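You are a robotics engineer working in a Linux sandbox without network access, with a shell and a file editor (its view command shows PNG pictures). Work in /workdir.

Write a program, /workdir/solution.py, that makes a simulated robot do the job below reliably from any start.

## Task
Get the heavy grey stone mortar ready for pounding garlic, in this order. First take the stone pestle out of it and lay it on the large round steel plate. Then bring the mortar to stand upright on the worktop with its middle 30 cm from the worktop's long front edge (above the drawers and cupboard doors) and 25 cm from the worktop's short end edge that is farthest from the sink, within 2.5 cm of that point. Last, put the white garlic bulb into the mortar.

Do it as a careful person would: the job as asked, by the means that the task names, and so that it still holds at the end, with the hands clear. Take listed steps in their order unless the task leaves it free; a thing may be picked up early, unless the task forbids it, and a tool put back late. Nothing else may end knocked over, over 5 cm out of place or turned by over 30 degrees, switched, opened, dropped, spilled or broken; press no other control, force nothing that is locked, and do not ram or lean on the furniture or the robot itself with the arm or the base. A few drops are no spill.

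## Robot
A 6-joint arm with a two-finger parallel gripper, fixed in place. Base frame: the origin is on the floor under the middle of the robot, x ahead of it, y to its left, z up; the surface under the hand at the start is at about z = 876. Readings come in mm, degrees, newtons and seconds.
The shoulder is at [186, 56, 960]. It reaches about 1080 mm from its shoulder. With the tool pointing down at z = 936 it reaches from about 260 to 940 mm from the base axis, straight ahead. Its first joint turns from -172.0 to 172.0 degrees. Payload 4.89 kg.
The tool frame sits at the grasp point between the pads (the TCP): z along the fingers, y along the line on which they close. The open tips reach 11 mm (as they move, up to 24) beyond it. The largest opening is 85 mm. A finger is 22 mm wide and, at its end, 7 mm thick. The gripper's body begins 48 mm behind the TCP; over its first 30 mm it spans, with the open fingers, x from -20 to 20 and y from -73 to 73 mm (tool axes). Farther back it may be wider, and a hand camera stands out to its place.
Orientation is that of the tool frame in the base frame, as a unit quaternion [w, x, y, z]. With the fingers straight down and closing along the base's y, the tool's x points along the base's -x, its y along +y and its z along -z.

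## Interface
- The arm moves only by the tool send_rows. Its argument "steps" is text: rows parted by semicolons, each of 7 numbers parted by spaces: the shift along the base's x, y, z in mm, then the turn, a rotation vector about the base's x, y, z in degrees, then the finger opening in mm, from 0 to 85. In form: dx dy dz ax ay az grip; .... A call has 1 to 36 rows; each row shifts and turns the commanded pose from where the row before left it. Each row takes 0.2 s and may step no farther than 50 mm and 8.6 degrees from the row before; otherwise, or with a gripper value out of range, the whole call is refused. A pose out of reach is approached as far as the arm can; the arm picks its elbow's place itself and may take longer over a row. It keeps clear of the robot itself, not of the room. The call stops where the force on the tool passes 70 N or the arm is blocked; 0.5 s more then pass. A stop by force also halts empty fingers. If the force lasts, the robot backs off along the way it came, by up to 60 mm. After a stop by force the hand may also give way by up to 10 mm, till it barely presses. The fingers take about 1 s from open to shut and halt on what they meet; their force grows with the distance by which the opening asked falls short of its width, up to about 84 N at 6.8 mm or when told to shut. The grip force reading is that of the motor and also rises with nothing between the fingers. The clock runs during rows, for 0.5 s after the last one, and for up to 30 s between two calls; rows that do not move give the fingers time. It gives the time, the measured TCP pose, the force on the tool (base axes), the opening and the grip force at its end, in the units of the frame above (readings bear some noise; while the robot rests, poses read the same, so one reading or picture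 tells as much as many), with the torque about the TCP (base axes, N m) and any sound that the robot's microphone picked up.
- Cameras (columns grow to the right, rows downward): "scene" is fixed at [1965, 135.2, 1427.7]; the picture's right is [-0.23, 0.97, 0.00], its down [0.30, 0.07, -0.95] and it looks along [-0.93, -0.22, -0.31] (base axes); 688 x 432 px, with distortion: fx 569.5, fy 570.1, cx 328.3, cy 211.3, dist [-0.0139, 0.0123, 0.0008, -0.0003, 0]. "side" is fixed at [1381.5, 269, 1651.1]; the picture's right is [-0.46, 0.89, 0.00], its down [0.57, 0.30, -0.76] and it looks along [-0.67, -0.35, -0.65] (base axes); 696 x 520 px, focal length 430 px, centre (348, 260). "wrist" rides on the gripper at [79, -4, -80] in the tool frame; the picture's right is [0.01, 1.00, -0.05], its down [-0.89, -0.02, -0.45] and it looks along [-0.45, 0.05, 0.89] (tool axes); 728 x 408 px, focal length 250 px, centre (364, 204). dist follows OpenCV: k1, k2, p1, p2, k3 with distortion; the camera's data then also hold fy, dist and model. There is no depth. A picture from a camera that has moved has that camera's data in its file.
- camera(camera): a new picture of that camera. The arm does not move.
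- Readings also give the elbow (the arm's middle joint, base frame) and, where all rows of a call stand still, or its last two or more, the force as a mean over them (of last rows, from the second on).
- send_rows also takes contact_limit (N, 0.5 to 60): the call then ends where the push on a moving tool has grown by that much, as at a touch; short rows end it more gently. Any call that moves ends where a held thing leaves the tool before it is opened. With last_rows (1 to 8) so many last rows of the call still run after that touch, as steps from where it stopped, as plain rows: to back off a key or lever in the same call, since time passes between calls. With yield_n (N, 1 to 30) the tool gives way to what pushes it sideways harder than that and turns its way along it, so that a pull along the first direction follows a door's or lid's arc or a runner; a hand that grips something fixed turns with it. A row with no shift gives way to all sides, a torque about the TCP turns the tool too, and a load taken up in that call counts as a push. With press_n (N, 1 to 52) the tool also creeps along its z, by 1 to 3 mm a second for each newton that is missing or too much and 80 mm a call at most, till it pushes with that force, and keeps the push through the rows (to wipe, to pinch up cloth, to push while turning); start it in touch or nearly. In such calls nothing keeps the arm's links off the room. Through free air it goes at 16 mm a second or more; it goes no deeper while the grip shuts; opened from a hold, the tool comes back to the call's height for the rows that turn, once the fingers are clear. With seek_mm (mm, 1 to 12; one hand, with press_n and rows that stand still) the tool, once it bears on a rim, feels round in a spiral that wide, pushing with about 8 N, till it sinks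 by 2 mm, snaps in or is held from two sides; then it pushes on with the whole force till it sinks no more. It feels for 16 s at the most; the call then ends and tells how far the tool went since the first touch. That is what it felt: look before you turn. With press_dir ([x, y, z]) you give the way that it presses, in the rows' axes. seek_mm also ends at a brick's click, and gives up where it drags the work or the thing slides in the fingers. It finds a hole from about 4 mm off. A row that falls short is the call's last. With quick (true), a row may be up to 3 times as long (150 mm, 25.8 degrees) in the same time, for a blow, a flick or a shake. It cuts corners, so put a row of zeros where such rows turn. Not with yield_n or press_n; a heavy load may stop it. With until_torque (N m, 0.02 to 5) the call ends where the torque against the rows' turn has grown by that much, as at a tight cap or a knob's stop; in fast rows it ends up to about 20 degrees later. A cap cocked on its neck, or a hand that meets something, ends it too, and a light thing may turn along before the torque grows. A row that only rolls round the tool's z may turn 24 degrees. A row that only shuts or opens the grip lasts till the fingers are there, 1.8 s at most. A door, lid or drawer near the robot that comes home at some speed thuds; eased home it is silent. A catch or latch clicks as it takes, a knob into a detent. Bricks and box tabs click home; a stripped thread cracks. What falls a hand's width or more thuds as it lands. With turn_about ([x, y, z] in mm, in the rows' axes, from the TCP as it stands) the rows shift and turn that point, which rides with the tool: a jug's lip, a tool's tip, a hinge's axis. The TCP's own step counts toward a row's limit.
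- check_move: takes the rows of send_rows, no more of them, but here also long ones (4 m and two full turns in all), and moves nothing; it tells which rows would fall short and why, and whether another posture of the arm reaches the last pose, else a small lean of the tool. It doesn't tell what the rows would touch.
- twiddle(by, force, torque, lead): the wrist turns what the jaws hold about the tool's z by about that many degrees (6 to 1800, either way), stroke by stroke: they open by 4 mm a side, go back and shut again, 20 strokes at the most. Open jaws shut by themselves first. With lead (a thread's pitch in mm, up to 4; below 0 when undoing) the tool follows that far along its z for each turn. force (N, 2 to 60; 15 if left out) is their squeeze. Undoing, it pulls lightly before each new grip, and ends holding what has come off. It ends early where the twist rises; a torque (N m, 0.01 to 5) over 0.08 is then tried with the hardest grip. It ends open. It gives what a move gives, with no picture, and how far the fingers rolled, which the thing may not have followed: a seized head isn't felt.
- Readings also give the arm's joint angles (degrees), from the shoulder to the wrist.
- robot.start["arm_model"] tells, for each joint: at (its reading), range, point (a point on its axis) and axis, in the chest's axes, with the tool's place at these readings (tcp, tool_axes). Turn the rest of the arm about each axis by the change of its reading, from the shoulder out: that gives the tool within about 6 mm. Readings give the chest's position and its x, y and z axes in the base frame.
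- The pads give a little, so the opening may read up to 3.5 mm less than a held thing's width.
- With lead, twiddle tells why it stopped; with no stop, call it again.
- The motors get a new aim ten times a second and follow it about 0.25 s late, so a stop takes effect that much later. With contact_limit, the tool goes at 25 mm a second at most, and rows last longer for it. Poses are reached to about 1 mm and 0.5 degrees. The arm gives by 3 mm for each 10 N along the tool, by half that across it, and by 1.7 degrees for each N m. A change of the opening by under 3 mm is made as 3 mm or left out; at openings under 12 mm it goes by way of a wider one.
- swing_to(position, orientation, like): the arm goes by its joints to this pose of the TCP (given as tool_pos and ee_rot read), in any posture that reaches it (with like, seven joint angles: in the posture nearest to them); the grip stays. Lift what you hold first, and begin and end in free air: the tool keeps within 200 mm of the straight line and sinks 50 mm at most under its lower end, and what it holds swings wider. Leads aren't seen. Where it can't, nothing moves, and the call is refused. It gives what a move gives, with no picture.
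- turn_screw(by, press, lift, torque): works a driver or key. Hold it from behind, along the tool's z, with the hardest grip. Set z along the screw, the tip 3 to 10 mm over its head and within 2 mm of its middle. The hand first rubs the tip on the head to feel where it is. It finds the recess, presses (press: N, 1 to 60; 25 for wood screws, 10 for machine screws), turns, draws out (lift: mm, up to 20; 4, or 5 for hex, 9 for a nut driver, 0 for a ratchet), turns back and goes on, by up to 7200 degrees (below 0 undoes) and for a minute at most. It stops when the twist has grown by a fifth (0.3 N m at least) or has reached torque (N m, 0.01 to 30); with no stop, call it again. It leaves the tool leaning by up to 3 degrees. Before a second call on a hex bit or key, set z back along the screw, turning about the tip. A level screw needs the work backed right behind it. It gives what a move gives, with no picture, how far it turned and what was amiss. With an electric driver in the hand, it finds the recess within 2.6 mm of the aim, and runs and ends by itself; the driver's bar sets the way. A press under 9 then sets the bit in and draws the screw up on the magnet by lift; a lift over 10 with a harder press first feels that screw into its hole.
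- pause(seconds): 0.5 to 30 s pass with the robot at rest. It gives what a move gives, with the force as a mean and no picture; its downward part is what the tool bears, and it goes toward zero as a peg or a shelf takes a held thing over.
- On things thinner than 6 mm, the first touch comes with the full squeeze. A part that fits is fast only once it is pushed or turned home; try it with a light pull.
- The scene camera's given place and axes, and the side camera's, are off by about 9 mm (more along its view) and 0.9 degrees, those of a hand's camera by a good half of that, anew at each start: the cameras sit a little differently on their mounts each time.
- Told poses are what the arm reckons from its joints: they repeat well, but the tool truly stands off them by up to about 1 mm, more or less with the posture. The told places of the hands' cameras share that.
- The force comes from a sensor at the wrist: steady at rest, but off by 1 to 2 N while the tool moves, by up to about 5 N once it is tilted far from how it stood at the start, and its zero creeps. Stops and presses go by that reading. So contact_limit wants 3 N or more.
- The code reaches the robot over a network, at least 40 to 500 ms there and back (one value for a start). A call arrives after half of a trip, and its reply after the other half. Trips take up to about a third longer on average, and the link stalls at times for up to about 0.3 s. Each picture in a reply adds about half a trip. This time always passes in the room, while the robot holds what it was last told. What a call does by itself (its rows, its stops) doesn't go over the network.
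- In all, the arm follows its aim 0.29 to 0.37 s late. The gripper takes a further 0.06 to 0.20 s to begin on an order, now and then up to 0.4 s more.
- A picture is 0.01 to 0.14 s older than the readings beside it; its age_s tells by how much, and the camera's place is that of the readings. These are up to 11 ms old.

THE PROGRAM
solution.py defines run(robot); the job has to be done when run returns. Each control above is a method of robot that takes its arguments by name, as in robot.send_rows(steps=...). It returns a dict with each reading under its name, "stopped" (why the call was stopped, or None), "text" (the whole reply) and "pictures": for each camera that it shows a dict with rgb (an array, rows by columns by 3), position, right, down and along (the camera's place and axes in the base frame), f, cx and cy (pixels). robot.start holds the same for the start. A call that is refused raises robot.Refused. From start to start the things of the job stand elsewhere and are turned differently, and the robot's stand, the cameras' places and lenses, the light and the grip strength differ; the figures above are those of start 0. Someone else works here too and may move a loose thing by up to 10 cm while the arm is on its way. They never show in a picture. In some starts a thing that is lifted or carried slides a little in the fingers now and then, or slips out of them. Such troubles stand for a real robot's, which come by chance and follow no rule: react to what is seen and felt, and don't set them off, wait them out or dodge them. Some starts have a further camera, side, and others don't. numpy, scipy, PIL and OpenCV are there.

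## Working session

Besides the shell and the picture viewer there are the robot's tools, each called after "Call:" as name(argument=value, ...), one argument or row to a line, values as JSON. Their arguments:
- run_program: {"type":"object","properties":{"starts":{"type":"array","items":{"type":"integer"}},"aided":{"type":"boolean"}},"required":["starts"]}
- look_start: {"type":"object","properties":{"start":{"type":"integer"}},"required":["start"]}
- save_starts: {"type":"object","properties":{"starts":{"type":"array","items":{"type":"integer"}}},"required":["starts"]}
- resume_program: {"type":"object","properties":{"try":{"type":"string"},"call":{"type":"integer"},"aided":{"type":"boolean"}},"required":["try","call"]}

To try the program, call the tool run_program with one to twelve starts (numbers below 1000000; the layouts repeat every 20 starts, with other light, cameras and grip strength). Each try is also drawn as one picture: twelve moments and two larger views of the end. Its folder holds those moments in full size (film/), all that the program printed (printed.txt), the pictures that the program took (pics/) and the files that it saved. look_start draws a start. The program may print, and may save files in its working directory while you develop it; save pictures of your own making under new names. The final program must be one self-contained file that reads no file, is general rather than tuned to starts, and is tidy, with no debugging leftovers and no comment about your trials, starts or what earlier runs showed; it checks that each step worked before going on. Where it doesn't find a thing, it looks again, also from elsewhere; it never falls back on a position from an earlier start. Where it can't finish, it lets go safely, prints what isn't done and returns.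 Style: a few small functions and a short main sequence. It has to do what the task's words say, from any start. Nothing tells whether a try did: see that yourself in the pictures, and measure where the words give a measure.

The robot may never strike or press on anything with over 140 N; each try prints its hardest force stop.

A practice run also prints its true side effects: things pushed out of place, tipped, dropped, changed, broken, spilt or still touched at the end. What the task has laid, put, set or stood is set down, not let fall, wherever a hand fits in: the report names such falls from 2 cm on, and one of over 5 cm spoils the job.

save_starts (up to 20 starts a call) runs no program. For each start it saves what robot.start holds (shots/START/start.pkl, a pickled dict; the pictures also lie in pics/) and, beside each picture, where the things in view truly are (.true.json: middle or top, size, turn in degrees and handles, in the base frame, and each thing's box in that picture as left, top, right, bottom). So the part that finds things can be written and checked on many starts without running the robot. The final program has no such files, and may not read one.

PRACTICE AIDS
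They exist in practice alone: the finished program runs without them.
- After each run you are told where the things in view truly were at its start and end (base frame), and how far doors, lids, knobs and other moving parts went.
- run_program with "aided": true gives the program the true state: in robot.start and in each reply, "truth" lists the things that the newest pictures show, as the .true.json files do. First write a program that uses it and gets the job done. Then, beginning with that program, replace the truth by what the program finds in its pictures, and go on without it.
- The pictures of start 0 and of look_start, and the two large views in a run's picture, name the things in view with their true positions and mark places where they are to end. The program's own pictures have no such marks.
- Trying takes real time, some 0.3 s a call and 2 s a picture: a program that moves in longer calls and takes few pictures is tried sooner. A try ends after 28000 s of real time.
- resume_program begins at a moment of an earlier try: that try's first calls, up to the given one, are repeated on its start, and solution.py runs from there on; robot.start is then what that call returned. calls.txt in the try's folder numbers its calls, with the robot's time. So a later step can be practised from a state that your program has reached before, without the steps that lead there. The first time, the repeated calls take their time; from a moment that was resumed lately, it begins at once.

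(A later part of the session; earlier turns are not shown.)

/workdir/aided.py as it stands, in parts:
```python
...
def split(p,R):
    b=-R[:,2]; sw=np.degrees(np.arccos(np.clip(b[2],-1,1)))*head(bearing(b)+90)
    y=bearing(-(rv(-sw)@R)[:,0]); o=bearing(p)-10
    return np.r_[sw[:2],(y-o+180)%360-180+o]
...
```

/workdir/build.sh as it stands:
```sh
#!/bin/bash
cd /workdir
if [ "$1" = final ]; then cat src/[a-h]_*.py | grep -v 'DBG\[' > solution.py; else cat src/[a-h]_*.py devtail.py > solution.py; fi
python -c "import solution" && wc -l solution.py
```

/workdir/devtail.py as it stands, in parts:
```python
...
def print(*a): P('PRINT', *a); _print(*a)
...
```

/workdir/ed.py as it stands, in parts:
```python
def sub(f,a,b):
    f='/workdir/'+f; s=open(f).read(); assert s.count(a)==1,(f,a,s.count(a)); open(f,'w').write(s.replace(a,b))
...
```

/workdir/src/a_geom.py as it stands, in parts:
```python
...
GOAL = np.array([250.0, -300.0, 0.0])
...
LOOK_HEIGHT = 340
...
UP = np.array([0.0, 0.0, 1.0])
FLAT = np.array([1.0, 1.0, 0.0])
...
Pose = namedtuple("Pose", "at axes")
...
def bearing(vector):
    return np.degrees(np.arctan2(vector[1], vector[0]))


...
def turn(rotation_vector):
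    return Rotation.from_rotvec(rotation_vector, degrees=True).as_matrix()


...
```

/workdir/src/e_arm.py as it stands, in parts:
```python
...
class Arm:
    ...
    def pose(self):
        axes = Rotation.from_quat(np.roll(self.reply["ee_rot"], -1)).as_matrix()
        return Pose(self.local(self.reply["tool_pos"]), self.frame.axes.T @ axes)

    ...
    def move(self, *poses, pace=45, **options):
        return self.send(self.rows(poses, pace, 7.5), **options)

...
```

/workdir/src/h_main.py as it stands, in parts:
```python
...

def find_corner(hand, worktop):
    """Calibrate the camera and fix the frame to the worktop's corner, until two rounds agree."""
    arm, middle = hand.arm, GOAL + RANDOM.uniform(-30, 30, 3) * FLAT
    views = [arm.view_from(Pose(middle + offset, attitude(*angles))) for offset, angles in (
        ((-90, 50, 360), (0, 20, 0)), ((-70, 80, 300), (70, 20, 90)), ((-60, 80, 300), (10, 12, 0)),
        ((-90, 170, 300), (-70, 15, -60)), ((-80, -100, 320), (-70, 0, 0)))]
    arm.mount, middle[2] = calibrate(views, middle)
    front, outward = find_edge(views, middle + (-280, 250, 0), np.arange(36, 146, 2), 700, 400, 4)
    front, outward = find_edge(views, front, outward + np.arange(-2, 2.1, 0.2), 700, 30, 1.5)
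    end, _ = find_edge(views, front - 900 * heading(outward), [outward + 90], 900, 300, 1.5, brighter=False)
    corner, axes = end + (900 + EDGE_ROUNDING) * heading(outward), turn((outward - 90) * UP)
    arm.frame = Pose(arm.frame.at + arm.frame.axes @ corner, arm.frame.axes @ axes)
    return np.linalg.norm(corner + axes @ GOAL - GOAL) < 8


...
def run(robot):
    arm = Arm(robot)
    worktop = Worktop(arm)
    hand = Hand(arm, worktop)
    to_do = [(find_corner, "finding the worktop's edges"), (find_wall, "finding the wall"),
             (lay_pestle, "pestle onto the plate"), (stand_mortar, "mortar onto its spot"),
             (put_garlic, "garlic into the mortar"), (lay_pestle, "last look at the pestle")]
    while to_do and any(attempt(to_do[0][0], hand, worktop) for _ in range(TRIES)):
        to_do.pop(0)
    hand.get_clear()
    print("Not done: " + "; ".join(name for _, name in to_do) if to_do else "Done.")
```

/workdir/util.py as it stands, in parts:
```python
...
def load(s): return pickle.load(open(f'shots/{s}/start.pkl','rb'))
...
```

```bash
cd /workdir; cat src/f_top.py src/g_hand.py
```

```text
# ---------------------------------------------------------------- what is known of the worktop

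def cheapest_path(cost, start, end, most_steps=100):
    """A smooth path across the map, in steps of about 20 mm."""
    stride, to_go = disc(21), np.full(cost.shape, np.inf)
    for _ in range(most_steps):
        to_go = cv2.erode(to_go, stride) + cost
        to_go[cells(end)] = 0
    steps, points = places(stride) - places(stride).mean(axis=0), [CELL * np.round(start / CELL)]
    while to_go[cells(points[-1])] > 0 and len(points) < most_steps:
        points.append(min(points[-1] + steps, key=lambda point: to_go[cells(point)]))
    return np.array([start, *ndimage.gaussian_filter1d(points, 0.8, axis=0, mode="nearest"), end])


class Worktop:
    """A height map from all scans, and where the things were last."""

    def __init__(self, arm):
        self.arm, self.wall = arm, None
        self.heights = np.full((MAP_CELLS, MAP_CELLS), np.nan, np.float32)
        self.last_place, self.fresh_scans = {}, []

    def scan_from(self, pose, baseline):
        """Scan and update the map, on which a thing stays until the camera sees through its place."""
        scan = self.arm.scan_from(pose, baseline)
        raised = self.heights > 25
        summits = places(raised) + self.heights[raised, None] * UP
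        self.heights[cells(summits[scan.sees_past(summits)])] = np.nan
        points = scan.points[np.linalg.norm(scan.points - scan.view.centre, axis=1) < 150 + 11 * baseline]
        points = between(points, -20, 400)
        tops = np.full_like(self.heights, np.nan)
        np.fmax.at(tops, cells(points), points[:, 2])
        self.heights = np.where(raised | np.isnan(tops), np.fmax(self.heights, tops), tops)
        return scan

    def forget(self, thing, outline):
        """Take a thing off the map."""
        radii, heights = np.transpose(outline)
        ends = [cells(thing.at + height * thing.axis)[::-1] for height in (heights.min(), heights.max())]
        cv2.line(self.heights, *np.array(ends).tolist(), 0, int(2 * (radii.max() + 15) / CELL))

    def obstacles(self):
        """Heights of what stands on the worktop. A sizeable patch that was never seen counts as occupied."""
        unseen = ndimage.binary_opening(np.isnan(self.heights), disc(25))
        heights = cv2.filterSpeckles(np.fmax(self.heights, 0).astype(np.int16), 0, 12, 25)[0]
        heights[unseen] = 100
        (end, _), (back, front) = cells(np.array([[15, self.wall + 25], [15, -20]]))
        heights[:end] = heights[:, :back] = heights[:, front:] = 0
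        return heights

    def easiest(self, choices, gap):
        """Of (choice, cost, poses) the choice whose poses are easy to reach and leave room around the hand."""
        def trouble(pose):
            centres = np.r_[pose.at + balls[:, :3] @ pose.axes.T, self.arm.wrist(pose.at, pose.axes[:, 2])]
            room = np.min(np.minimum(tree.query(centres)[0], centres[:, 1] - self.wall) - radii)
            return 4 * self.arm.strain(pose) + max(0, 30 - room) ** 2 / 10

        heights = self.obstacles()
        feet, tops = places(heights > 30), heights[heights > 30, None] * UP
        tree = cKDTree(np.concatenate([feet + share * tops for share in (1, 0.8, 0.6, 0.4)]))
        finger = np.array([(0, gap / 2 + 3, 5, 12), (0, gap / 2 + 12, -25, 16)])
        balls = np.r_[finger, finger * (1, -1, 1, 1), HAND_BALLS]
        radii = np.r_[balls[:, 3], [WRIST_RADIUS] * 3]
        ranked = sorted(choices, key=lambda c: c[1] + max(map(trouble, c[2])) + RANDOM.uniform(0, 2))
        return next((choice for choice, _, poses in ranked[:15] if self.arm.reaches(*poses)), ranked[0][0])

    def lookout(self, spot):
        """A pose high above all things from which the camera sees a spot."""
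        def leaning(lean):
            at = spot * FLAT + (25 + 6.7 * lean) * heading(toward) + LOOK_HEIGHT * UP
            return Pose(at, attitude(toward + 180, lean, toward))

        def cramped(pose):
            return self.arm.strain(pose) + max(0, 330 - apart(pose.at, self.arm.root), self.wall + 150 - pose.at[1])

        toward = bearing(self.arm.root - spot) + RANDOM.uniform(-15, 15)
        return min(map(leaning, sorted(range(-20, 41, 5), key=abs)), key=cramped)

    def rise(self):
        if self.arm.pose.at[2] < LOOK_HEIGHT - 50:
            self.arm.move(self.lookout(self.arm.pose.at))

    def overlook(self, spot):
        for seen, scan in self.fresh_scans:
            if apart(seen, spot) < 40:
                return scan
        self.rise()
        self.fresh_scans.append((spot, self.scan_from(self.lookout(spot), 44)))
        return self.fresh_scans[-1][1]

    def locate(self, kind):
        """Look where the thing was last, then all over the worktop. A sighting counts when seen from right over it."""
        spots = [np.array([x, y, 0]) for x in (120, 400, 680) for y in np.linspace(-150, self.wall + 150, 3)]
        spots.sort(key=lambda spot: apart(spot, self.arm.root))
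        for spot in ([self.last_place[kind]] if kind in self.last_place else []) + spots:
            for _ in range(3):
                thing = kind.find(self.overlook(spot))
                if thing is None:
                    break
                if apart(thing.at, spot) < 60:
                    self.last_place[kind] = thing.at
                    return thing
                spot = thing.at
        raise Setback(f"the {kind.name} was not found")

    def route(self, start, end, margin):
        """Points from start to end that go round things and keep off the edges, each just high enough for a load."""
        heights = self.obstacles()
        below = np.max([cv2.dilate(heights, disc(radius)) - height for radius, height in LOAD_OUTLINE], axis=0)
        room = CELL * ndimage.distance_transform_edt(heights < 25)
        grid = places(heights >= 0).reshape(MAP_CELLS, MAP_CELLS, 3)
        x, y = grid[..., 0], grid[..., 1]
        brink = np.min([x, -y, y - self.wall - 40, apart(grid, self.arm.root) - 310], axis=0)
        cost = 1 + (below / 15) ** 2 + np.maximum(0, 4 - room / 30) ** 2 + np.maximum(0, (margin - brink) / 60) ** 4
        points = cheapest_path(cost, start, end)
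        points[:, 2] = below[cells(points)]
        return points

    def free_spot(self, near):
        """A clear place to put something aside."""
        below = cv2.dilate(self.obstacles(), disc(90))
        spots = [np.array([x, y, 0]) for x in range(120, 500, 20) for y in range(-120, int(self.wall) + 150, -20)]
        return min((spot for spot in spots if apart(spot, GOAL) > 160 and 400 < apart(spot, self.arm.root) < 720),
                   key=lambda spot: apart(spot, near) + 50 * max(15, below[cells(spot)]))


# ---------------------------------------------------------------- taking, carrying, setting down

def pestle_grasps(pestle):
    """A leaning pestle is taken by its upper end, a lying one by its middle."""
    def axes(axis, slant, roll, flip):
        across = turn(roll * axis) @ unit(np.cross(UP, axis))
        along = -turn(-slant * across) @ axis
        return np.column_stack([flip * np.cross(across, along), flip * across, along])

    leaning = abs(pestle.axis[2]) > 0.4
    axis = -pestle.axis if pestle.axis[2] < -0.4 else pestle.axis
    for slant, roll, flip in itertools.product(range(40, 141, 10), range(-180, 180, 15) if leaning else [0], (1, -1)):
        grip = axes(axis, slant, roll, flip)
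        if lean_of(grip) < 48 and flip * (slant - 90) <= 10:
            if leaning:
                at = pestle.at + 38 * axis - 8 * grip[:, 2]
            else:
                at = (pestle.at + 5 * axis) * FLAT + (27 if pestle.at[2] < 30 else pestle.at[2] + 10) * UP
            rest = axes(unit(heading(0) + 0.06 * leaning * UP), slant, 0, flip)
            cost = 0.4 * lean_of(grip) + 0.5 * leaning * abs(slant - 50)
            yield Grasp(Pose(at, grip), Pose(rest @ grip.T @ (at - pestle.at), rest), cost)


def mortar_grasps(mortar):
    """By the wall, one finger inside. The fingers lean as the wall does, or farther where the reach needs it."""
    for side, camera, lean in itertools.product(range(0, 360, 15), (-90, 90), (10, 15, 20, 25)):
        offset = MORTAR_WALL * heading(side) + 60 * UP
        yield Grasp(Pose(mortar.at + offset, attitude(side + camera, lean, side)),
                    Pose(offset, attitude(side + camera, 10, side)), 2 * lean)


def garlic_grasps(garlic):
    """From above, with the fingertips at the bulb's widest part."""
    offset = 31 * UP
    for yaw, lean in itertools.product(range(0, 360, 15), (0, -15, 15, -30, 30)):
        yield Grasp(Pose(garlic.at * FLAT + offset, attitude(yaw, lean, yaw)),
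                    Pose(offset, attitude(yaw)), 2 * abs(lean))


def rest_poses(rest, target, step):
    """The ways in which the tool can stand when it has set a thing down on the target."""
    return [Pose(target + spin @ rest.at, spin @ rest.axes) for spin in turn(np.outer(range(0, 360, step), UP))]


PLATE = Kind("plate", find_plate)
PESTLE = Kind("pestle", find_pestle, PESTLE_OUTLINE, pestle_grasps, opening=60, widths=(18, 44), dangle=118)
MORTAR = Kind("mortar", find_mortar, MORTAR_OUTLINE, mortar_grasps, opening=58, widths=(8, 36), hover=68, touch=14)
GARLIC = Kind("garlic", find_garlic, GARLIC_OUTLINE, garlic_grasps, widths=(34, 68), hover=95, gentle=True)


class Hand:
    """Takes one thing at a time and keeps track of how it sits in the fingers."""

    def __init__(self, arm, worktop):
        self.arm, self.worktop = arm, worktop
        self.kind = self.held = self.rest = None
        self.lifted = None  # what was lifted and has not been set down since

    def holding(self):
        squeezing = self.kind is not None and self.arm.reply["finger_force"] > 4
        return squeezing and self.kind.widths[0] < self.arm.gap < self.kind.widths[1]

    def check_hold(self):
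        if not self.holding():
            raise Setback(f"the {self.kind.name} is not in the fingers")

    def held_place(self):
        return self.arm.pose.at + self.arm.pose.axes @ self.held.at

    def approach(self, kind, thing, target):
        """Hover over the thing, look once more, and return the grasp on it as it lies now."""
        def hover(pose):
            return shifted(pose, -kind.hover * pose.axes[:, 2])

        def choice(grasp):
            pose, strain = grasp.pose, min(map(arm.strain, rest_poses(grasp.rest, target + 130 * UP, 30)))
            cost = grasp.cost + 4 * strain + abs(arm.roll(pose)) / 20 + apart(pose.at, arm.root) / 10
            return pose, cost, (hover(pose), pose, shifted(pose, 100 * UP))

        arm, worktop = self.arm, self.worktop
        worktop.forget(thing, kind.outline)
        pose = worktop.easiest(map(choice, kind.grasps(thing)), kind.opening)
        worktop.rise()
        arm.grip = kind.opening
        arm.move(worktop.lookout(thing.at))
        now = kind.find(worktop.scan_from(hover(pose), 22))
        if now is None or apart(now.at, thing.at) > 18 or abs(now.axis @ thing.axis) < 0.95:
            raise Setback(f"the {kind.name} is not where it was")
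        worktop.forget(now, kind.outline)
        return now, min(kind.grasps(now), key=lambda g: np.linalg.norm(swing(pose, g.pose)))

    def reach_down(self, pose):
        """A grasp close to the surface gets its height from where the fingertips feel that surface."""
        arm = self.arm
        if arm.move(pose, pace=8, contact_limit=7) and np.linalg.norm(arm.pose.at - pose.at) > 8:
            raise Setback("the fingers met something on their way down")
        if pose.at[2] < 40:
            if not arm.shift(-32 * UP, pace=3, contact_limit=4):
                raise Setback("the fingers did not feel the worktop")
            at, axes = arm.pose
            arm.move(shifted(pose, (at[2] + tip_reach(arm.gap) * axes[2, 2] - 11 * abs(axes[2, 0])) * UP))

    def shut(self, kind):
        if not kind.gentle:
            return self.arm.set_grip(0, wait=3)
        for opening in range(kind.widths[1] - 5, kind.widths[0] - 5, -3):
            self.arm.set_grip(opening, wait=0)
            if self.arm.reply["finger_force"] > 19:
                break

    def bring(self, kind, thing, target):
        """Take a thing and carry it over the target."""
        self.lifted = None
        self.worktop.fresh_scans.clear()
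        thing, grasp = self.approach(kind, thing, target)
        self.reach_down(grasp.pose)
        self.kind, self.rest = kind, grasp.rest
        self.held = Thing(-grasp.rest.at @ grasp.rest.axes, thing.axis @ grasp.pose.axes)
        self.shut(kind)
        self.check_hold()
        self.arm.shift(15 * UP, pace=6)
        self.check_hold()
        self.lifted = kind
        self.carry(target)

    def depth(self, axes):
        """How far the held thing reaches below its own origin."""
        radii, heights = np.transpose(self.kind.outline)
        rise = (axes @ self.held.axis)[2]
        return np.max(radii * np.sqrt(max(0, 1 - rise ** 2)) - heights * rise)

    def carry(self, target):
        """Carry the held thing over the target, as low as what lies below it allows."""
        def choice(end):
            turning = np.linalg.norm(swing(arm.pose, end)) + abs(arm.roll(end) - arm.roll(arm.pose))
            return end, turning / 20, (shifted(end, 130 * UP), shifted(end, 20 * UP))

        def over(point, axes):
            at = point + (self.depth(axes) + 8 + point[2] / 5) * UP - axes @ self.held.at
            return Pose(at + max(0, point[2] + self.kind.dangle - at[2]) * UP, axes)

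        arm = self.arm
        end = self.worktop.easiest(map(choice, rest_poses(self.rest, target, 10)), arm.gap + 20)
        points = self.worktop.route(self.held_place(), target, margin=175 + self.kind.dangle / 2)
        steps_apart = np.abs(np.subtract.outer(range(len(points)), range(len(points))))
        points[:, 2] = np.max(np.minimum(points[:, 2], 105) - 20 * np.maximum(0, steps_apart - 1), axis=1)
        turning = arm.way(arm.pose, end, len(points) - 1)
        arm.move(*[over(point, pose.axes) for point, pose in zip(points, turning)], pace=32)
        self.check_hold()

    def aim_at(self, kind):
        """Look again at what the held thing is to go on, and centre the held thing over it."""
        arm, last_place = self.arm, self.worktop.last_place
        for step_back in (0, 60, 60):
            thing = kind.find(arm.scan_from(shifted(arm.pose, step_back * (UP / 2 - arm.pose.axes[:, 0] * FLAT)), 25))
            if thing and apart(thing.at, last_place[kind]) < 130:
                last_place[kind] = thing.at
                arm.shift((thing.at - self.held_place()) * FLAT, pace=20)
                return thing
        raise Setback(f"the {kind.name} is not where it was")

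    def swing_down(self, height):
        """Lower a long thing in an arc about its far end. If it dangles from the fingers, this turns it level."""
        def arc(tilt):
            return [Pose(level.at + 2.2 * (np.cos(angle) - 1) * lever + 95 * np.sin(angle) * UP,
                         turn(tilt * angle * np.cross(UP, lever)) @ level.axes)
                    for angle in np.linspace(1.45, 0.05, 30)]

        arm = self.arm
        lever = (arm.pose.at - self.held_place()) * FLAT
        level = shifted(arm.pose, (height - self.held_place()[2]) * UP)
        for top, *descent in map(arc, (0.5, 0.4, 0.3, 0.2, 0)):
            if lean_of(top.axes) < 69 and arm.reaches(top):
                break
        for _ in range(4):
            arm.move(top, pace=20)
            if not arm.move(*descent, contact_limit=35):
                break

    def set_down(self, height):
        """Lower the held thing until a second push gets it no lower, then let go."""
        arm = self.arm
        if self.kind.dangle:
            self.swing_down(height)
        lowest = shifted(arm.pose, (height - 25 - self.held_place()[2]) * UP)
        for _ in range(6):
            before = arm.pose.at[2]
            self.check_hold()
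            if not arm.move(lowest, pace=3.5, contact_limit=self.kind.touch):
                raise Setback(f"nothing bears the {self.kind.name}")
            if before - arm.pose.at[2] < 5:
                break
        self.check_hold()
        self.release()
        self.lifted = None

    def release(self):
        arm = self.arm
        self.worktop.last_place[self.kind] = self.held_place()
        if arm.gap > 5:
            arm.set_grip(arm.gap + (8 if self.kind.gentle else 24))
        self.kind = None
        self.back_off()

    def back_off(self):
        if self.arm.pose.at[2] < 170:
            self.arm.shift(75 * UP, pace=15)
        self.arm.grip = OPEN

    def put_aside(self):
        self.carry(self.worktop.free_spot(self.held_place()))
        self.set_down(self.depth(self.arm.pose.axes))

    def get_clear(self):
        """Empty the hand without dropping anything, and draw it back."""
        self.worktop.fresh_scans.clear()
        for way_out in (self.put_aside, lambda: self.set_down(0)):
            if self.holding():
                with contextlib.suppress(Setback, self.arm.robot.Refused):
                    way_out()
        with contextlib.suppress(Setback, self.arm.robot.Refused):
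            self.release() if self.kind else self.back_off()
```

Call:
save_starts(
  starts=[3000,3020,3040,3060,3004,3024,3009,3029,3049,3014,3034,3054,3018,3038,3019,3039,3059,3016,3010,3080],
)

```text
shots/3000: start.pkl, pics/000_scene.true.json, pics/000_wrist.true.json, pics/000_side.true.json
shots/3020: start.pkl, pics/000_scene.true.json, pics/000_wrist.true.json, pics/000_side.true.json
shots/3040: start.pkl, pics/000_scene.true.json, pics/000_wrist.true.json, pics/000_side.true.json
shots/3060: start.pkl, pics/000_scene.true.json, pics/000_wrist.true.json, pics/000_side.true.json
shots/3004: start.pkl, pics/000_scene.true.json, pics/000_wrist.true.json, pics/000_side.true.json
shots/3024: start.pkl, pics/000_scene.true.json, pics/000_wrist.true.json, pics/000_side.true.json
shots/3009: start.pkl, pics/000_scene.true.json, pics/000_wrist.true.json, pics/000_side.true.json
shots/3029: start.pkl, pics/000_scene.true.json, pics/000_wrist.true.json, pics/000_side.true.json
shots/3049: start.pkl, pics/000_scene.true.json, pics/000_wrist.true.json, pics/000_side.true.json
shots/3014: start.pkl, pics/000_scene.true.json, pics/000_wrist.true.json, pics/000_side.true.json
shots/3034: start.pkl, pics/000_scene.true.json, pics/000_wrist.true.json, pics/000_side.true.json
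shots/3054: start.pkl, pics/000_scene.true.json, pics/000_wrist.true.json, pics/000_side.true.json
shots/3018: start.pkl, pics/000_scene.true.json, pics/000_wrist.true.json, pics/000_side.true.json
shots/3038: start.pkl, pics/000_scene.true.json, pics/000_wrist.true.json, pics/000_side.true.json
shots/3019: start.pkl, pics/000_scene.true.json, pics/000_wrist.true.json, pics/000_side.true.json
shots/3039: start.pkl, pics/000_scene.true.json, pics/000_wrist.true.json, pics/000_side.true.json
shots/3059: start.pkl, pics/000_scene.true.json, pics/000_wrist.true.json, pics/000_side.true.json
shots/3016: start.pkl, pics/000_scene.true.json, pics/000_wrist.true.json, pics/000_side.true.json
shots/3010: start.pkl, pics/000_scene.true.json, pics/000_wrist.true.json, pics/000_side.true.json
shots/3080: start.pkl, pics/000_scene.true.json, pics/000_wrist.true.json, pics/000_side.true.json
```

```bash
cd /workdir; python -c "
import pickle,glob,json
for s in sorted(glob.glob('shots/3???'), key=lambda p:int(p.split('/')[1])):
    d=pickle.load(open(s+'/start.pkl','rb'))
    print(s, d['tool_pos'], d['ee_rot'], d['joint angles'])
"; cat shots/3000/pics/000_scene.true.json | head -c 1500
```

```text
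shots/3000 [439.9, -346.9, 1212.0] [0.0, 0.0, 1.0, 0.0] [-57.5, 1.5, 0.0, 78.4, 79.9, 90.0, -57.5]
shots/3004 [460.0, 116.9, 1272.4] [0.001, 0.0, 1.0, 0.0] [-2.5, -10.0, 0.0, 79.7, 69.8, 90.0, -2.5]
shots/3009 [131.0, -544.7, 1235.5] [0.0, 0.0, 1.0, 0.0] [-96.7, 7.1, 0.0, 68.8, 75.9, 90.0, -96.7]
shots/3010 [494.0, -255.0, 1190.0] [0.0, 0.0, 1.0, 0.0] [-45.8, -0.5, 0.0, 83.6, 83.1, 90.0, -45.9]
shots/3014 [455.0, -231.8, 1254.0] [0.001, 0.0, 1.0, 0.0] [-47.5, -5.1, 0.0, 78.4, 73.4, 90.0, -47.4]
shots/3016 [120.6, -430.0, 1216.3] [0.0, 0.0, 1.0, 0.0] [-100.0, -9.6, 0.0, 88.0, 78.3, 90.0, -100.0]
shots/3018 [100.6, -533.5, 1147.9] [0.0, -0.001, 1.0, 0.0] [-100.1, 3.5, 0.0, 85.7, 89.2, 90.0, -100.2]
shots/3019 [493.8, 0.9, 1182.5] [-0.001, -0.001, 1.0, 0.0] [-17.9, -10.4, 0.0, 93.6, 83.1, 90.0, -18.0]
shots/3020 [388.0, -4.0, 1287.1] [0.0, -0.001, 1.0, 0.0] [-24.8, -21.0, 0.0, 85.0, 64.0, 90.0, -24.8]
shots/3024 [469.7, -306.1, 1194.5] [0.001, 0.001, 1.0, 0.0] [-52.0, 0.6, 0.0, 81.8, 82.5, 90.0, -51.9]
shots/3029 [320.3, -349.4, 1247.8] [0.0, 0.0, 1.0, 0.001] [-71.2, -8.3, 0.0, 82.1, 73.7, 90.0, -71.2]
shots/3034 [253.3, -401.2, 1198.0] [0.0, -0.001, 1.0, -0.001] [-81.8, -8.5, 0.0, 89.8, 81.3, 90.0, -81.8]
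shots/3038 [394.2, -292.9, 1270.6] [-0.001, 0.0, 1.0, -0.001] [-58.7, -6.2, 0.0, 76.9, 70.7, 90.1, -58.8]
shots/3039 [124.6, -546.3, 1252.1] [0.0, 0.0, 1.0, 0.0] [-97.4, 7.9, 0.0, 65.3, 73.2, 90.0, -97.4]
shots/3040 [457.4, -323.9, 1192.0] [0.0, -0.002, 1.0, 0.0] [-54.4, 0.8, 0.0, 82.0, 82.8, 89.9, -54.5]
shots/3049 [386.1, -354.6, 1205.5] [0.0, 0.0, 1.0, 0.0] [-63.6, -3.2, 0.0, 83.9, 80.7, 90.0, -63.5]
shots/3054 [430.3, -198.0, 1262.6] [0.0, -0.001, 1.0, 0.0] [-46.7, -9.9, 0.0, 81.2, 71.3, 90.0, -46.8]
shots/3059 [485.3, -279.8, 1205.8] [0.0, 0.0, 1.0, 0.0] [-48.6, 0.6, 0.0, 80.2, 80.8, 90.0, -48.6]
shots/3060 [546.3, -72.6, 1187.9] [0.0, 0.0, 1.0, 0.0] [-24.3, -2.2, 0.0, 85.6, 83.4, 90.0, -24.4]
shots/3080 [466.1, -85.4, 1248.4] [0.0, 0.0, 1.0, 0.0] [-30.7, -11.2, 0.0, 84.3, 73.2, 90.0, -30.7]
{"time_s": 0.0, "things": [{"name": "pestle", "centre": [338.0, -669.0, 970.0], "size": [151.0, 39.0, 39.0], "yaw": -108.0, "tilt": 60, "foot_top_z": [895.0, 1045.0], "handles": [[344.0, -652.0, 994.0]], "box": [109, 158, 135, 190]}, {"name": "steel plate", "centre": [915.0, 5.0, 888.0], "size": [224.0, 218.0, 23.0], "yaw": 56.0, "tilt": 0, "foot_top_z": [876.0, 899.0], "box": [403, 282, 546, 360]}, {"name": "mortar", "centre": [329.0, -702.0, 921.0], "size": [130.0, 127.0, 90.0], "yaw": -142.0, "tilt": 0, "foot_top_z": [876.0, 966.0], "box": [75, 178, 134, 224]}, {"name": "worktop right of the hob", "top": [558.0, -435.0, 876.0], "size": [620.0, 660.0], "yaw": 177.0}, {"name": "garlic bulb", "centre": [295.0, -230.0, 902.0], "size": [56.0, 56.0, 51.0], "yaw": -130.0, "tilt": 0, "foot_top_z": [876.0, 928.0], "box": [292, 189, 314, 211]}, {"name": "dial", "centre": [404.0, -460.0, 924.0], "moves": "turns", "axis": [0.0, 0.0, -1.0], "pivot": [404.0, -460.0, 916.0], "now": 0.0, "shut_open":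 [0.0, 355.0], "box": [193, 200, 221, 214]}, {"name": "kitchen timer", "centre": [404.0, -460.0, 894.0], "size": [62.0, 62.0, 34.0], "yaw": -167.0, "tilt": 0, "foot_top_z": [876.0, 911.0]}, {"name": "steel tumbler", "centre": [602.0, -449.0, 925.0], "size": [76.0, 74.0, 96.0], "yaw": 168.0, "tilt": 0, "foot_top_z": [876.0, 973.0], "box": [182, 211, 222, 257]}, {"name": "lid", "centre": [615.0, -646.0, 1144.0], "size": [37.0, 37.0, 18.0], "yaw": 134.0, "tilt": 0, "foot_top_z": [1135.0, 1153.0],
```

```bash
cd /workdir; cat src/b_view.py src/c_scan.py src/d_find.py
```

```text
# ---------------------------------------------------------------- pictures

def texture(gray, scale=2.5):
    """Fine detail with its contrast evened out."""
    detail = cv2.GaussianBlur(gray, (0, 0), 0.7) - cv2.GaussianBlur(gray, (0, 0), scale)
    return detail / np.sqrt(cv2.GaussianBlur(detail * detail, (0, 0), scale) + 1)


class View:
    """A picture of the hand camera, with the camera's place and a mask of what the hand hides."""

    def __init__(self, picture, arm):
        self.rgb = np.asarray(picture["rgb"], np.float32)
        self.gray = self.rgb.mean(axis=2)
        f, cx, cy = picture["f"], picture["cx"] - 0.5, picture["cy"] - 0.5
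        self.lens = np.array([[f, 0, cx], [0, f, cy], [0, 0, 1]])
        self.told_axes = np.array([picture["right"], picture["down"], picture["along"]]) @ arm.frame.axes
        self.told_centre = arm.local(picture["position"])
        self.remount(arm.mount)
        self.clear = self.past_hand(arm.pose, arm.gap)

    def remount(self, mount):
        """Correct the camera's told place by a turn and a shift in its own axes."""
        self.matrix = self.lens @ turn(mount[:3]) @ self.told_axes
        self.centre = self.told_centre + mount[3:] @ self.told_axes

    def past_hand(self, pose, gap):
        hidden = np.zeros(self.gray.shape, np.uint8)
        tip, half = tip_reach(gap), gap / 2
        finger = ((half, tip), (half + 8, tip), (half + 16, -20), (half, -20))
        links = ((half, -12), (half + 28, -22), (73, -55), (10, -60))
        palm = ((0, -48), (40, -48), (40, -75), (0, -75))
        for part, side in itertools.product((finger, links, palm), (-1, 1)):
            corners = np.array([(x, side * y, z) for y, z in part for x in (-14, 14)])
            pixels = self.project(pose.at + corners @ pose.axes.T)
            cv2.fillConvexPoly(hidden, cv2.convexHull(pixels.astype(np.int32)), 1)
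        return 1 - cv2.dilate(hidden, np.ones((21, 21))).astype(np.float32)

    def project(self, points):
        seen = (points - self.centre) @ self.matrix.T
        return seen[..., :2] / seen[..., 2:]

    def rays(self, pixels):
        return np.insert(pixels, 2, 1, axis=-1) @ np.linalg.inv(self.matrix).T

    def on_level(self, pixels, z):
        rays = self.rays(pixels)
        return self.centre + rays * (z - self.centre[2]) / rays[..., 2:]

    def flatten(self, image, origin, column_step, row_step, size):
        """The image as it lies on a plane, and the mask of where that plane is in view."""
        warp = self.matrix @ np.column_stack([column_step, row_step, origin - self.centre])
        flat, clear = (cv2.warpPerspective(layer, warp, size, flags=INVERSE_WARP)
                       for layer in (image, self.clear))
        rows, columns = np.ogrid[:size[1], :size[0]]
        return flat, (clear > 0.99) & (warp[2, 0] * columns + warp[2, 1] * rows + warp[2, 2] > 0)


def match_worktop(first, second, middle, step=1.5, size=400, patch=36, slack=22):
    """Pixel pairs at which two views show the same bit of the worktop's grain."""
    across, along = step * heading(0), step * heading(90)
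    origin = middle - size / 2 * (across + along)
    (a, seen_a), (b, seen_b) = (v.flatten(v.gray, origin, across, along, (size, size)) for v in (first, second))
    a, b, pairs = texture(a, 4), texture(b, 4), []
    for row, column in itertools.product(range(slack, size - patch - slack, 24), repeat=2):
        box = np.s_[row:row + patch, column:column + patch]
        if seen_a[box].all() and seen_b[box].all():
            around = b[row - slack:row + patch + slack, column - slack:column + patch + slack]
            _, likeness, _, found = cv2.minMaxLoc(cv2.matchTemplate(around, a[box], cv2.TM_CCOEFF_NORMED))
            if likeness > 0.3:
                here = origin + (column + patch / 2) * across + (row + patch / 2) * along
                there = here + (found[0] - slack) * across + (found[1] - slack) * along
                pairs.append((first.project(here), second.project(there)))
    return np.reshape(pairs, (-1, 2, 2))


def calibrate(views, middle):
    """The camera's mounting error and the worktop's height that make the views agree."""
    matches = [(a, b, match_worktop(a, b, middle)) for a, b in itertools.combinations(views, 2)]

    def mismatch(guess):
        for view in views:
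            view.remount(guess[:6])
        gaps = [a.on_level(pairs[:, 0], guess[6]) - b.on_level(pairs[:, 1], guess[6]) for a, b, pairs in matches]
        return np.r_[np.concatenate(gaps)[:, :2].ravel(), guess[:3], guess[3:6] / 8]

    guess = np.r_[np.zeros(6), middle[2]]
    for tolerance in (5, 1):
        guess = least_squares(mismatch, guess, loss="cauchy", f_scale=tolerance).x
    if np.sum(np.abs(mismatch(guess)) < 1.5) < 150:
        raise Setback("the worktop's surface was not found")
    return guess[:6], guess[6]


def edge_profile(view, start, outward, length, reach, step, brighter):
    """Length of visible edge on each line parallel to the one that runs clockwise from start."""
    out, along = heading(outward), heading(outward - 90)
    size = (int(2 * reach / step) + 1, int(length / 4))
    flat, seen = view.flatten(np.log(view.rgb + 15), start - reach * out, step * out, 4 * along, size)
    change = ndimage.gaussian_filter1d(cv2.blur(flat, (1, 7)), 1.2, axis=1, order=1)
    rise = change.mean(axis=2)
    tint = np.linalg.norm(change - rise[..., None], axis=2)
    contrast = np.maximum(rise, 0) / 0.15 if brighter else np.hypot(rise, 2 * tint) / 0.05
    seen = cv2.erode(seen.astype(np.uint8), np.ones((9, 9)))
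    return 4 * (contrast ** 2 / (1 + contrast ** 2) * seen).sum(axis=0)


def find_edge(views, start, outwards, length, reach, step, brighter=True):
    """The straight edge that the views agree on: a point on it and its outward bearing."""
    best = (0, None, None)
    for outward in outwards:
        profiles = np.array([edge_profile(v, start, outward, length, reach, step, brighter) for v in views])
        profiles = np.maximum(profiles - ndimage.median_filter(profiles, (1, 21)), 0)
        support = ndimage.gaussian_filter1d(np.sqrt(profiles).mean(axis=0) ** 2, 1)
        if support.max() > best[0]:
            best = (support.max(), start + (support.argmax() * step - reach) * heading(outward), outward)
    if best[0] < 25:
        raise Setback("an edge of the worktop was not found")
    return best[1:]


def stereo(view, others):
    """The point that each pixel of the view shows; NaN where the other views don't confirm one."""
    def window(image):
        return cv2.blur(image, (7, 7))

    step = 1 / (view.lens[0, 0] * np.linalg.norm(others[0].centre - view.centre))
    nearness = np.arange(1 / 1200, 1 / 70, step)[:110]
    own = texture(view.gray) * view.clear
    energy = window(own * own)
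    likeness = np.zeros((len(nearness), *own.shape), np.float32)
    for other in others:
        grain = texture(other.gray) * other.clear
        far = other.matrix @ np.linalg.inv(view.matrix)
        parallax = np.outer(other.matrix @ (view.centre - other.centre), UP)
        for layer, near in zip(likeness, nearness):
            moved = cv2.warpPerspective(grain, far + near * parallax, own.shape[::-1], flags=INVERSE_WARP)
            layer += window(moved * own) / np.sqrt(energy * window(moved * moved) + 0.01) / len(others)
    best = likeness[1:-1].argmax(axis=0) + 1
    before, peak, after = (np.take_along_axis(likeness, (best + k)[None], 0)[0] for k in (-1, 0, 1))
    level = best + np.clip((before - after) / (2 * (before - 2 * peak + after) - 1e-6), -0.5, 0.5)
    sure = np.where((peak > 0.55) & (view.clear > 0), 16 * level, 0).astype(np.int16)
    sure = cv2.filterSpeckles(sure, 0, 120, 10)[0] > 0
    pixels = np.dstack(np.indices(own.shape)[::-1])
    return view.centre + view.rays(pixels) / np.where(sure, nearness[0] + step * level, np.nan)[..., None]


class Scan:
    """Surface points, marked where they look like speckled stone, and where smooth and pale."""

    def __init__(self, view, points):
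        seen, level = ~np.isnan(points[..., 2]), np.abs(points[..., 2]) < 10
        if level.sum() < 500:
            raise Setback("the worktop is not in view")
        scale = view.centre[2] / (view.centre[2] - np.median(points[level, 2]))
        points = view.centre + scale * (points - view.centre)
        self.view, self.heights, self.points = view, points[..., 2], points[seen]
        colour = cv2.blur(view.rgb, (3, 3)) / np.median(view.rgb[level] + 1, axis=0)
        grey = colour.min(axis=2) > 0.6 * colour.max(axis=2)
        bright = grey & (colour.mean(axis=2) > 1.2)
        grain = cv2.blur(np.sqrt(np.abs(cv2.cornerMinEigenVal(np.log(view.gray + 10), 5))), (3, 3))
        grainy = grain > 1.3 * np.median(grain[level])
        smooth = cv2.dilate(cv2.erode((bright & ~grainy).astype(np.uint8), np.ones((5, 5))), np.ones((15, 15)))
        self.speckled, self.pale = (grey & grainy)[seen], (bright & (smooth > 0))[seen]

    def sees_past(self, points):
        columns, rows = self.view.project(points).T
        behind = ndimage.map_coordinates(self.heights, (rows, columns), order=0, cval=np.nan)
        return (behind < points[:, 2] - 18) & (points[:, 2] < self.view.centre[2] - 30)


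# ---------------------------------------------------------------- finding things in a scan

def cells(points):
    index = np.clip(np.round((points[..., :2] - MAP_CORNER) / CELL), 0, MAP_CELLS - 1).astype(int)
    return index[..., 0], index[..., 1]


def disc(radius, hole=0):
    steps = CELL * np.arange(-int(radius / CELL), int(radius / CELL) + 1)
    distance = np.hypot(steps[:, None], steps)
    return ((hole <= distance) & (distance <= radius)).astype(np.uint8)


def between(points, low, high):
    return points[(low < points[..., 2]) & (points[..., 2] < high)]


def thinned(points, spacing):
    return points[np.unique(points // spacing @ [1, 1e3, 1e6], return_index=True)[1]]


def ring_cover(points, radius):
    """For each map cell, the share of the circle about it that the points cover."""
    hit = np.zeros((MAP_CELLS, MAP_CELLS), np.float32)
    hit[cells(points)] = 1
    ring = disc(radius + CELL, radius - CELL)
    return cv2.filter2D(hit, -1, ring / ring.sum())


def places(mask):
    return np.insert(MAP_CORNER + CELL * np.argwhere(mask), 2, 0, axis=1).astype(float)


def misfit(points, outline, origin, axis=UP):
    """Distance of the points from the surface that an outline sweeps round an axis."""
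    along = (points - origin) @ axis
    flat = np.linalg.norm(points - origin - along[:, None] * axis, axis=1) + 1j * along
    corners = np.array(outline) @ [1, 1j]
    sides, offset = np.diff(corners), flat[:, None] - corners[:-1]
    return np.abs(offset - sides * np.clip((offset / sides).real, 0, 1)).min(axis=1)


def refine(residuals, guess):
    return least_squares(residuals, guess, loss="cauchy", f_scale=3, max_nfev=25).x


def best_fit(points, outline, guesses, enough, upright=True):
    """Refine the likeliest guesses. Points on the surface count for a fit, points just off it against it."""
    def around(thing):
        return points[tree.query_ball_point(thing.at, np.hypot(*np.max(outline, axis=0)) + 25)]

    def likeness(thing):
        gaps = misfit(around(thing), outline, *thing)
        return np.sum(1.5 * np.exp(-(gaps / 5) ** 2) - 0.5 * (gaps < 25))

    def refined(thing):
        def changed(x):
            if upright:
                return Thing(thing.at + x[:3] * FLAT, UP)
            return Thing(thing.at + x[:3], unit(thing.axis + x[3:] / 50))

        near = around(thing)
        near = near[misfit(near, outline, *thing) < 15]
        return changed(refine(lambda x: np.r_[misfit(near, outline, *changed(x)), x / 20], np.zeros(6)))

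    points = thinned(points, 4)
    tree = cKDTree(points)
    best = max(map(refined, sorted(guesses, key=likeness)[-8:]), key=likeness, default=None)
    DBG['s']=best and likeness(best)
    return best if best and likeness(best) > enough else None


def find_plate(scan):
    rim = between(scan.points, PLATE_HEIGHT - 8, PLATE_HEIGHT + 12)
    dark = scan.points[~scan.pale & ~scan.speckled]
    cover = ring_cover(rim, PLATE_RADIUS) - ring_cover(rim, PLATE_RADIUS + 30) - ring_cover(dark, PLATE_RADIUS - 35)
    DBG['s']=cover.max()*100
    if cover.max() < 0.35:
        return None
    guess = places(cover == cover.max())[0]
    rim = thinned(rim[np.abs(apart(rim, guess) - PLATE_RADIUS) < 14], 3)
    return Thing(refine(lambda middle: apart(rim, middle) - PLATE_RADIUS, guess) * FLAT, UP)


def find_mortar(scan):
    stone = between(scan.points[scan.speckled], 14, MORTAR_HEIGHT + 16)
    cover = ring_cover(between(stone, MORTAR_HEIGHT - 16, np.inf), MORTAR_WALL)
    guesses = places(cover > max(0.25, 0.7 * cover.max()))
    return best_fit(stone, MORTAR_OUTLINE, [Thing(foot, UP) for foot in guesses], 300)


def find_garlic(scan):
    white = between(scan.points[scan.pale], 10, 75)
    feet = places(ring_cover(between(white, 10, 48), 20) > 0.5)
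    return best_fit(white, GARLIC_OUTLINE, [Thing(foot + lift * UP, UP) for foot in feet for lift in (-2, 5, 12)], 120)


def fit_pestle(stone, camera, enough):
    tree, guesses = cKDTree(thinned(stone, 4)), []
    for point in RANDOM.permutation(np.tile(tree.data, (3, 1)))[:1500]:
        other = tree.data[RANDOM.choice(tree.query_ball_point(point, 140))]
        if np.linalg.norm(other - point) > 40:
            axis = unit(other - point)
            middle = (point + other) / 2 + 11 * unit(point - camera) + RANDOM.uniform(-25, 25) * axis
            guesses += [Thing(middle, axis), Thing(middle, -axis)]
    return best_fit(stone, PESTLE_OUTLINE, guesses, enough, upright=False)


def find_pestle(scan):
    """The pestle's middle, and its axis from the head to the handle. In the mortar, less of it shows."""
    stone, mortar = between(scan.points[scan.speckled], 14, 200), find_mortar(scan)
    if mortar is None:
        return fit_pestle(stone, scan.view.centre, 200)
    stone = stone[misfit(stone, MORTAR_OUTLINE, mortar.at) > 8]
    return (fit_pestle(stone[apart(stone, mortar.at) < 35 + stone[:, 2] / 3], scan.view.centre, 130)
            or fit_pestle(stone, scan.view.centre, 200))


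def lies_on(pestle, plate):
    ends = pestle.at + np.outer((-70, 70), pestle.axis)
    return apart(ends, plate.at).max() < PLATE_RADIUS - 5 and ends[:, 2].max() < 45


def is_filled(mortar, scan):
    inside = between(scan.points[apart(scan.points, mortar.at) < 28], 0, MORTAR_HEIGHT)
    return np.sum(inside[:, 2] > MORTAR_FLOOR + 16) > 40 + len(inside) / 3
```

```bash
cd /workdir; cat ed.py; python - <<'E'
from ed import *
sub('src/h_main.py', '''def find_corner(hand, worktop):''', '''def face_worktop(hand, worktop):
    """Rise and swing about the first joint; on a straight way the arm could meet the robot's own body."""
    arm = hand.arm
    reach = arm.pose.at * FLAT + LOOK_HEIGHT * UP - arm.root
    spins = turn(np.outer(np.linspace(0, bearing(GOAL - arm.root) - bearing(reach), 8)[1:], UP))
    arm.move(*[Pose(arm.root + spin @ reach, arm.pose.axes) for spin in spins])
    return True


def find_corner(hand, worktop):''')
sub('src/h_main.py', '''    to_do = [(find_corner, "finding the worktop's edges"), (find_wall, "finding the wall"),
             (lay_pestle, "pestle onto the plate"), (stand_mortar, "mortar onto its spot"),
             (put_garlic, "garlic into the mortar"), (lay_pestle, "last look at the pestle")]
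''', '''    to_do = [(face_worktop, "turning to the worktop"),
             (find_corner, "finding the worktop's edges"),
             (find_wall, "finding the wall"),
             (lay_pestle, "pestle onto the plate"),
             (stand_mortar, "mortar onto its spot"),
             (put_garlic, "garlic into the mortar"),
             (lay_pestle, "last look at the pestle")]
''')
E
./build.sh; grep -c NOREACH runs/029*/out.txt; grep -h NOREACH runs/029*/out.txt | head -30; grep -h "PRINT" runs/029*/out.txt | sort | uniq -c; grep -h FIND runs/029*/out.txt | awk '{print $2, ($5=="None"?"none":"ok"), $NF}' | sort -k1,1 -k2,2 -k3,3n | awk '{k=$1" "$2; a[k]=a[k]" "int($3)} END {for (k in a) print k":"a[k]}'
```

```text
def sub(f,a,b):
    f='/workdir/'+f; s=open(f).read(); assert s.count(a)==1,(f,a,s.count(a)); open(f,'w').write(s.replace(a,b))
def cut(f,a,z,b):
    f='/workdir/'+f; s=open(f).read(); i=s.index(a); j=s.index(z,i) if z else len(s); open(f,'w').write(s[:i]+b+s[j:])
1023 solution.py
runs/029_start2100/out.txt:0
runs/029_start2101/out.txt:0
runs/029_start2102/out.txt:0
runs/029_start2103/out.txt:0
runs/029_start2104/out.txt:0
runs/029_start2105/out.txt:0
runs/029_start2106/out.txt:0
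runs/029_start2108/out.txt:0
runs/029_start2111/out.txt:0
runs/029_start2113/out.txt:0
runs/029_start2118/out.txt:0
runs/029_start2119/out.txt:0
     11 PRINT Done.
      1 PRINT Not done: finding the worktop's edges; finding the wall; pestle onto the plate; mortar onto its spot; garlic into the mortar; last look at the pestle
     10 PRINT Setback: a pose was out of reach
      1 PRINT Setback: stopped in row 36: the held thing left the tool; the commanded pose is now the measured one
      1 PRINT Setback: stopped in row 3: the held thing left the tool; the commanded pose is now the measured one
      1 PRINT Setback: stopped in row 5: the held thing left the tool; the commanded pose is now the measured one
      1 PRINT Setback: stopped in row 7: the held thing left the tool; the commanded pose is now the measured one
      2 PRINT Setback: the mortar is not where it was
plate none: 8 16 26 27 28 31 32
pestle ok: 228 236 269 311 314 327 342 354 354 355 358 360 368 373 374 377 380 385 386 387 388 388 392 394 409 416 422 437 438 445 446 447 453 456 457 458 463 469 473 484 486 486 492 500 526 551 610 619
mortar none: -40 0 0 0 0 0 0 0 0 0 0 0 0 0 1 20 22 27 34 39 55 62 73
plate ok: 37 41 43 45 47 48 48 49 49 51 52 52 54 55 55 57 59 65 67 67 71 84 85 87 87 89 90 91 91 91 91 92 93 93 93 95 95 95 96 96 96 96 97 97 98 98 98 98 98 98 98 98 99 99 99 99 100
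garlic ok: 133 134 148 159 173 178 183 185 188 197 197 200 208 212 215 218 222 224 231 235 244 251 255 257 260 282 282 286 295 314 315 320 324
mortar ok: 311 498 606 606 695 708 711 739 771 802 816 818 819 820 821 829 831 834 834 837 847 865 884 889 901 917 917 918 924 926 935 936 950 950 959 966 966 973 983 983 986 988 991 995 1020 1025 1025 1026 1032 1038 1064 1067 1067 1069 1069 1072 1072 1083 1084 1084 1085 1085 1096 1187 1191 1197 1197 1234 1249 1319 1319 1319 1343 1343 1343 1362 1368 1397 1430 1433 1433 1433 1433 1442 1442 1442 1448 1455 1455 1455 1457 1463 1464 1466 1466 1466 1470 1471 1471 1471 1477 1485 1486 1492 1492 1492 1495 1495 1495 1510 1541 1560 1584 1584 1584 1597 1597 1597
garlic none: 47 70 82 119
```

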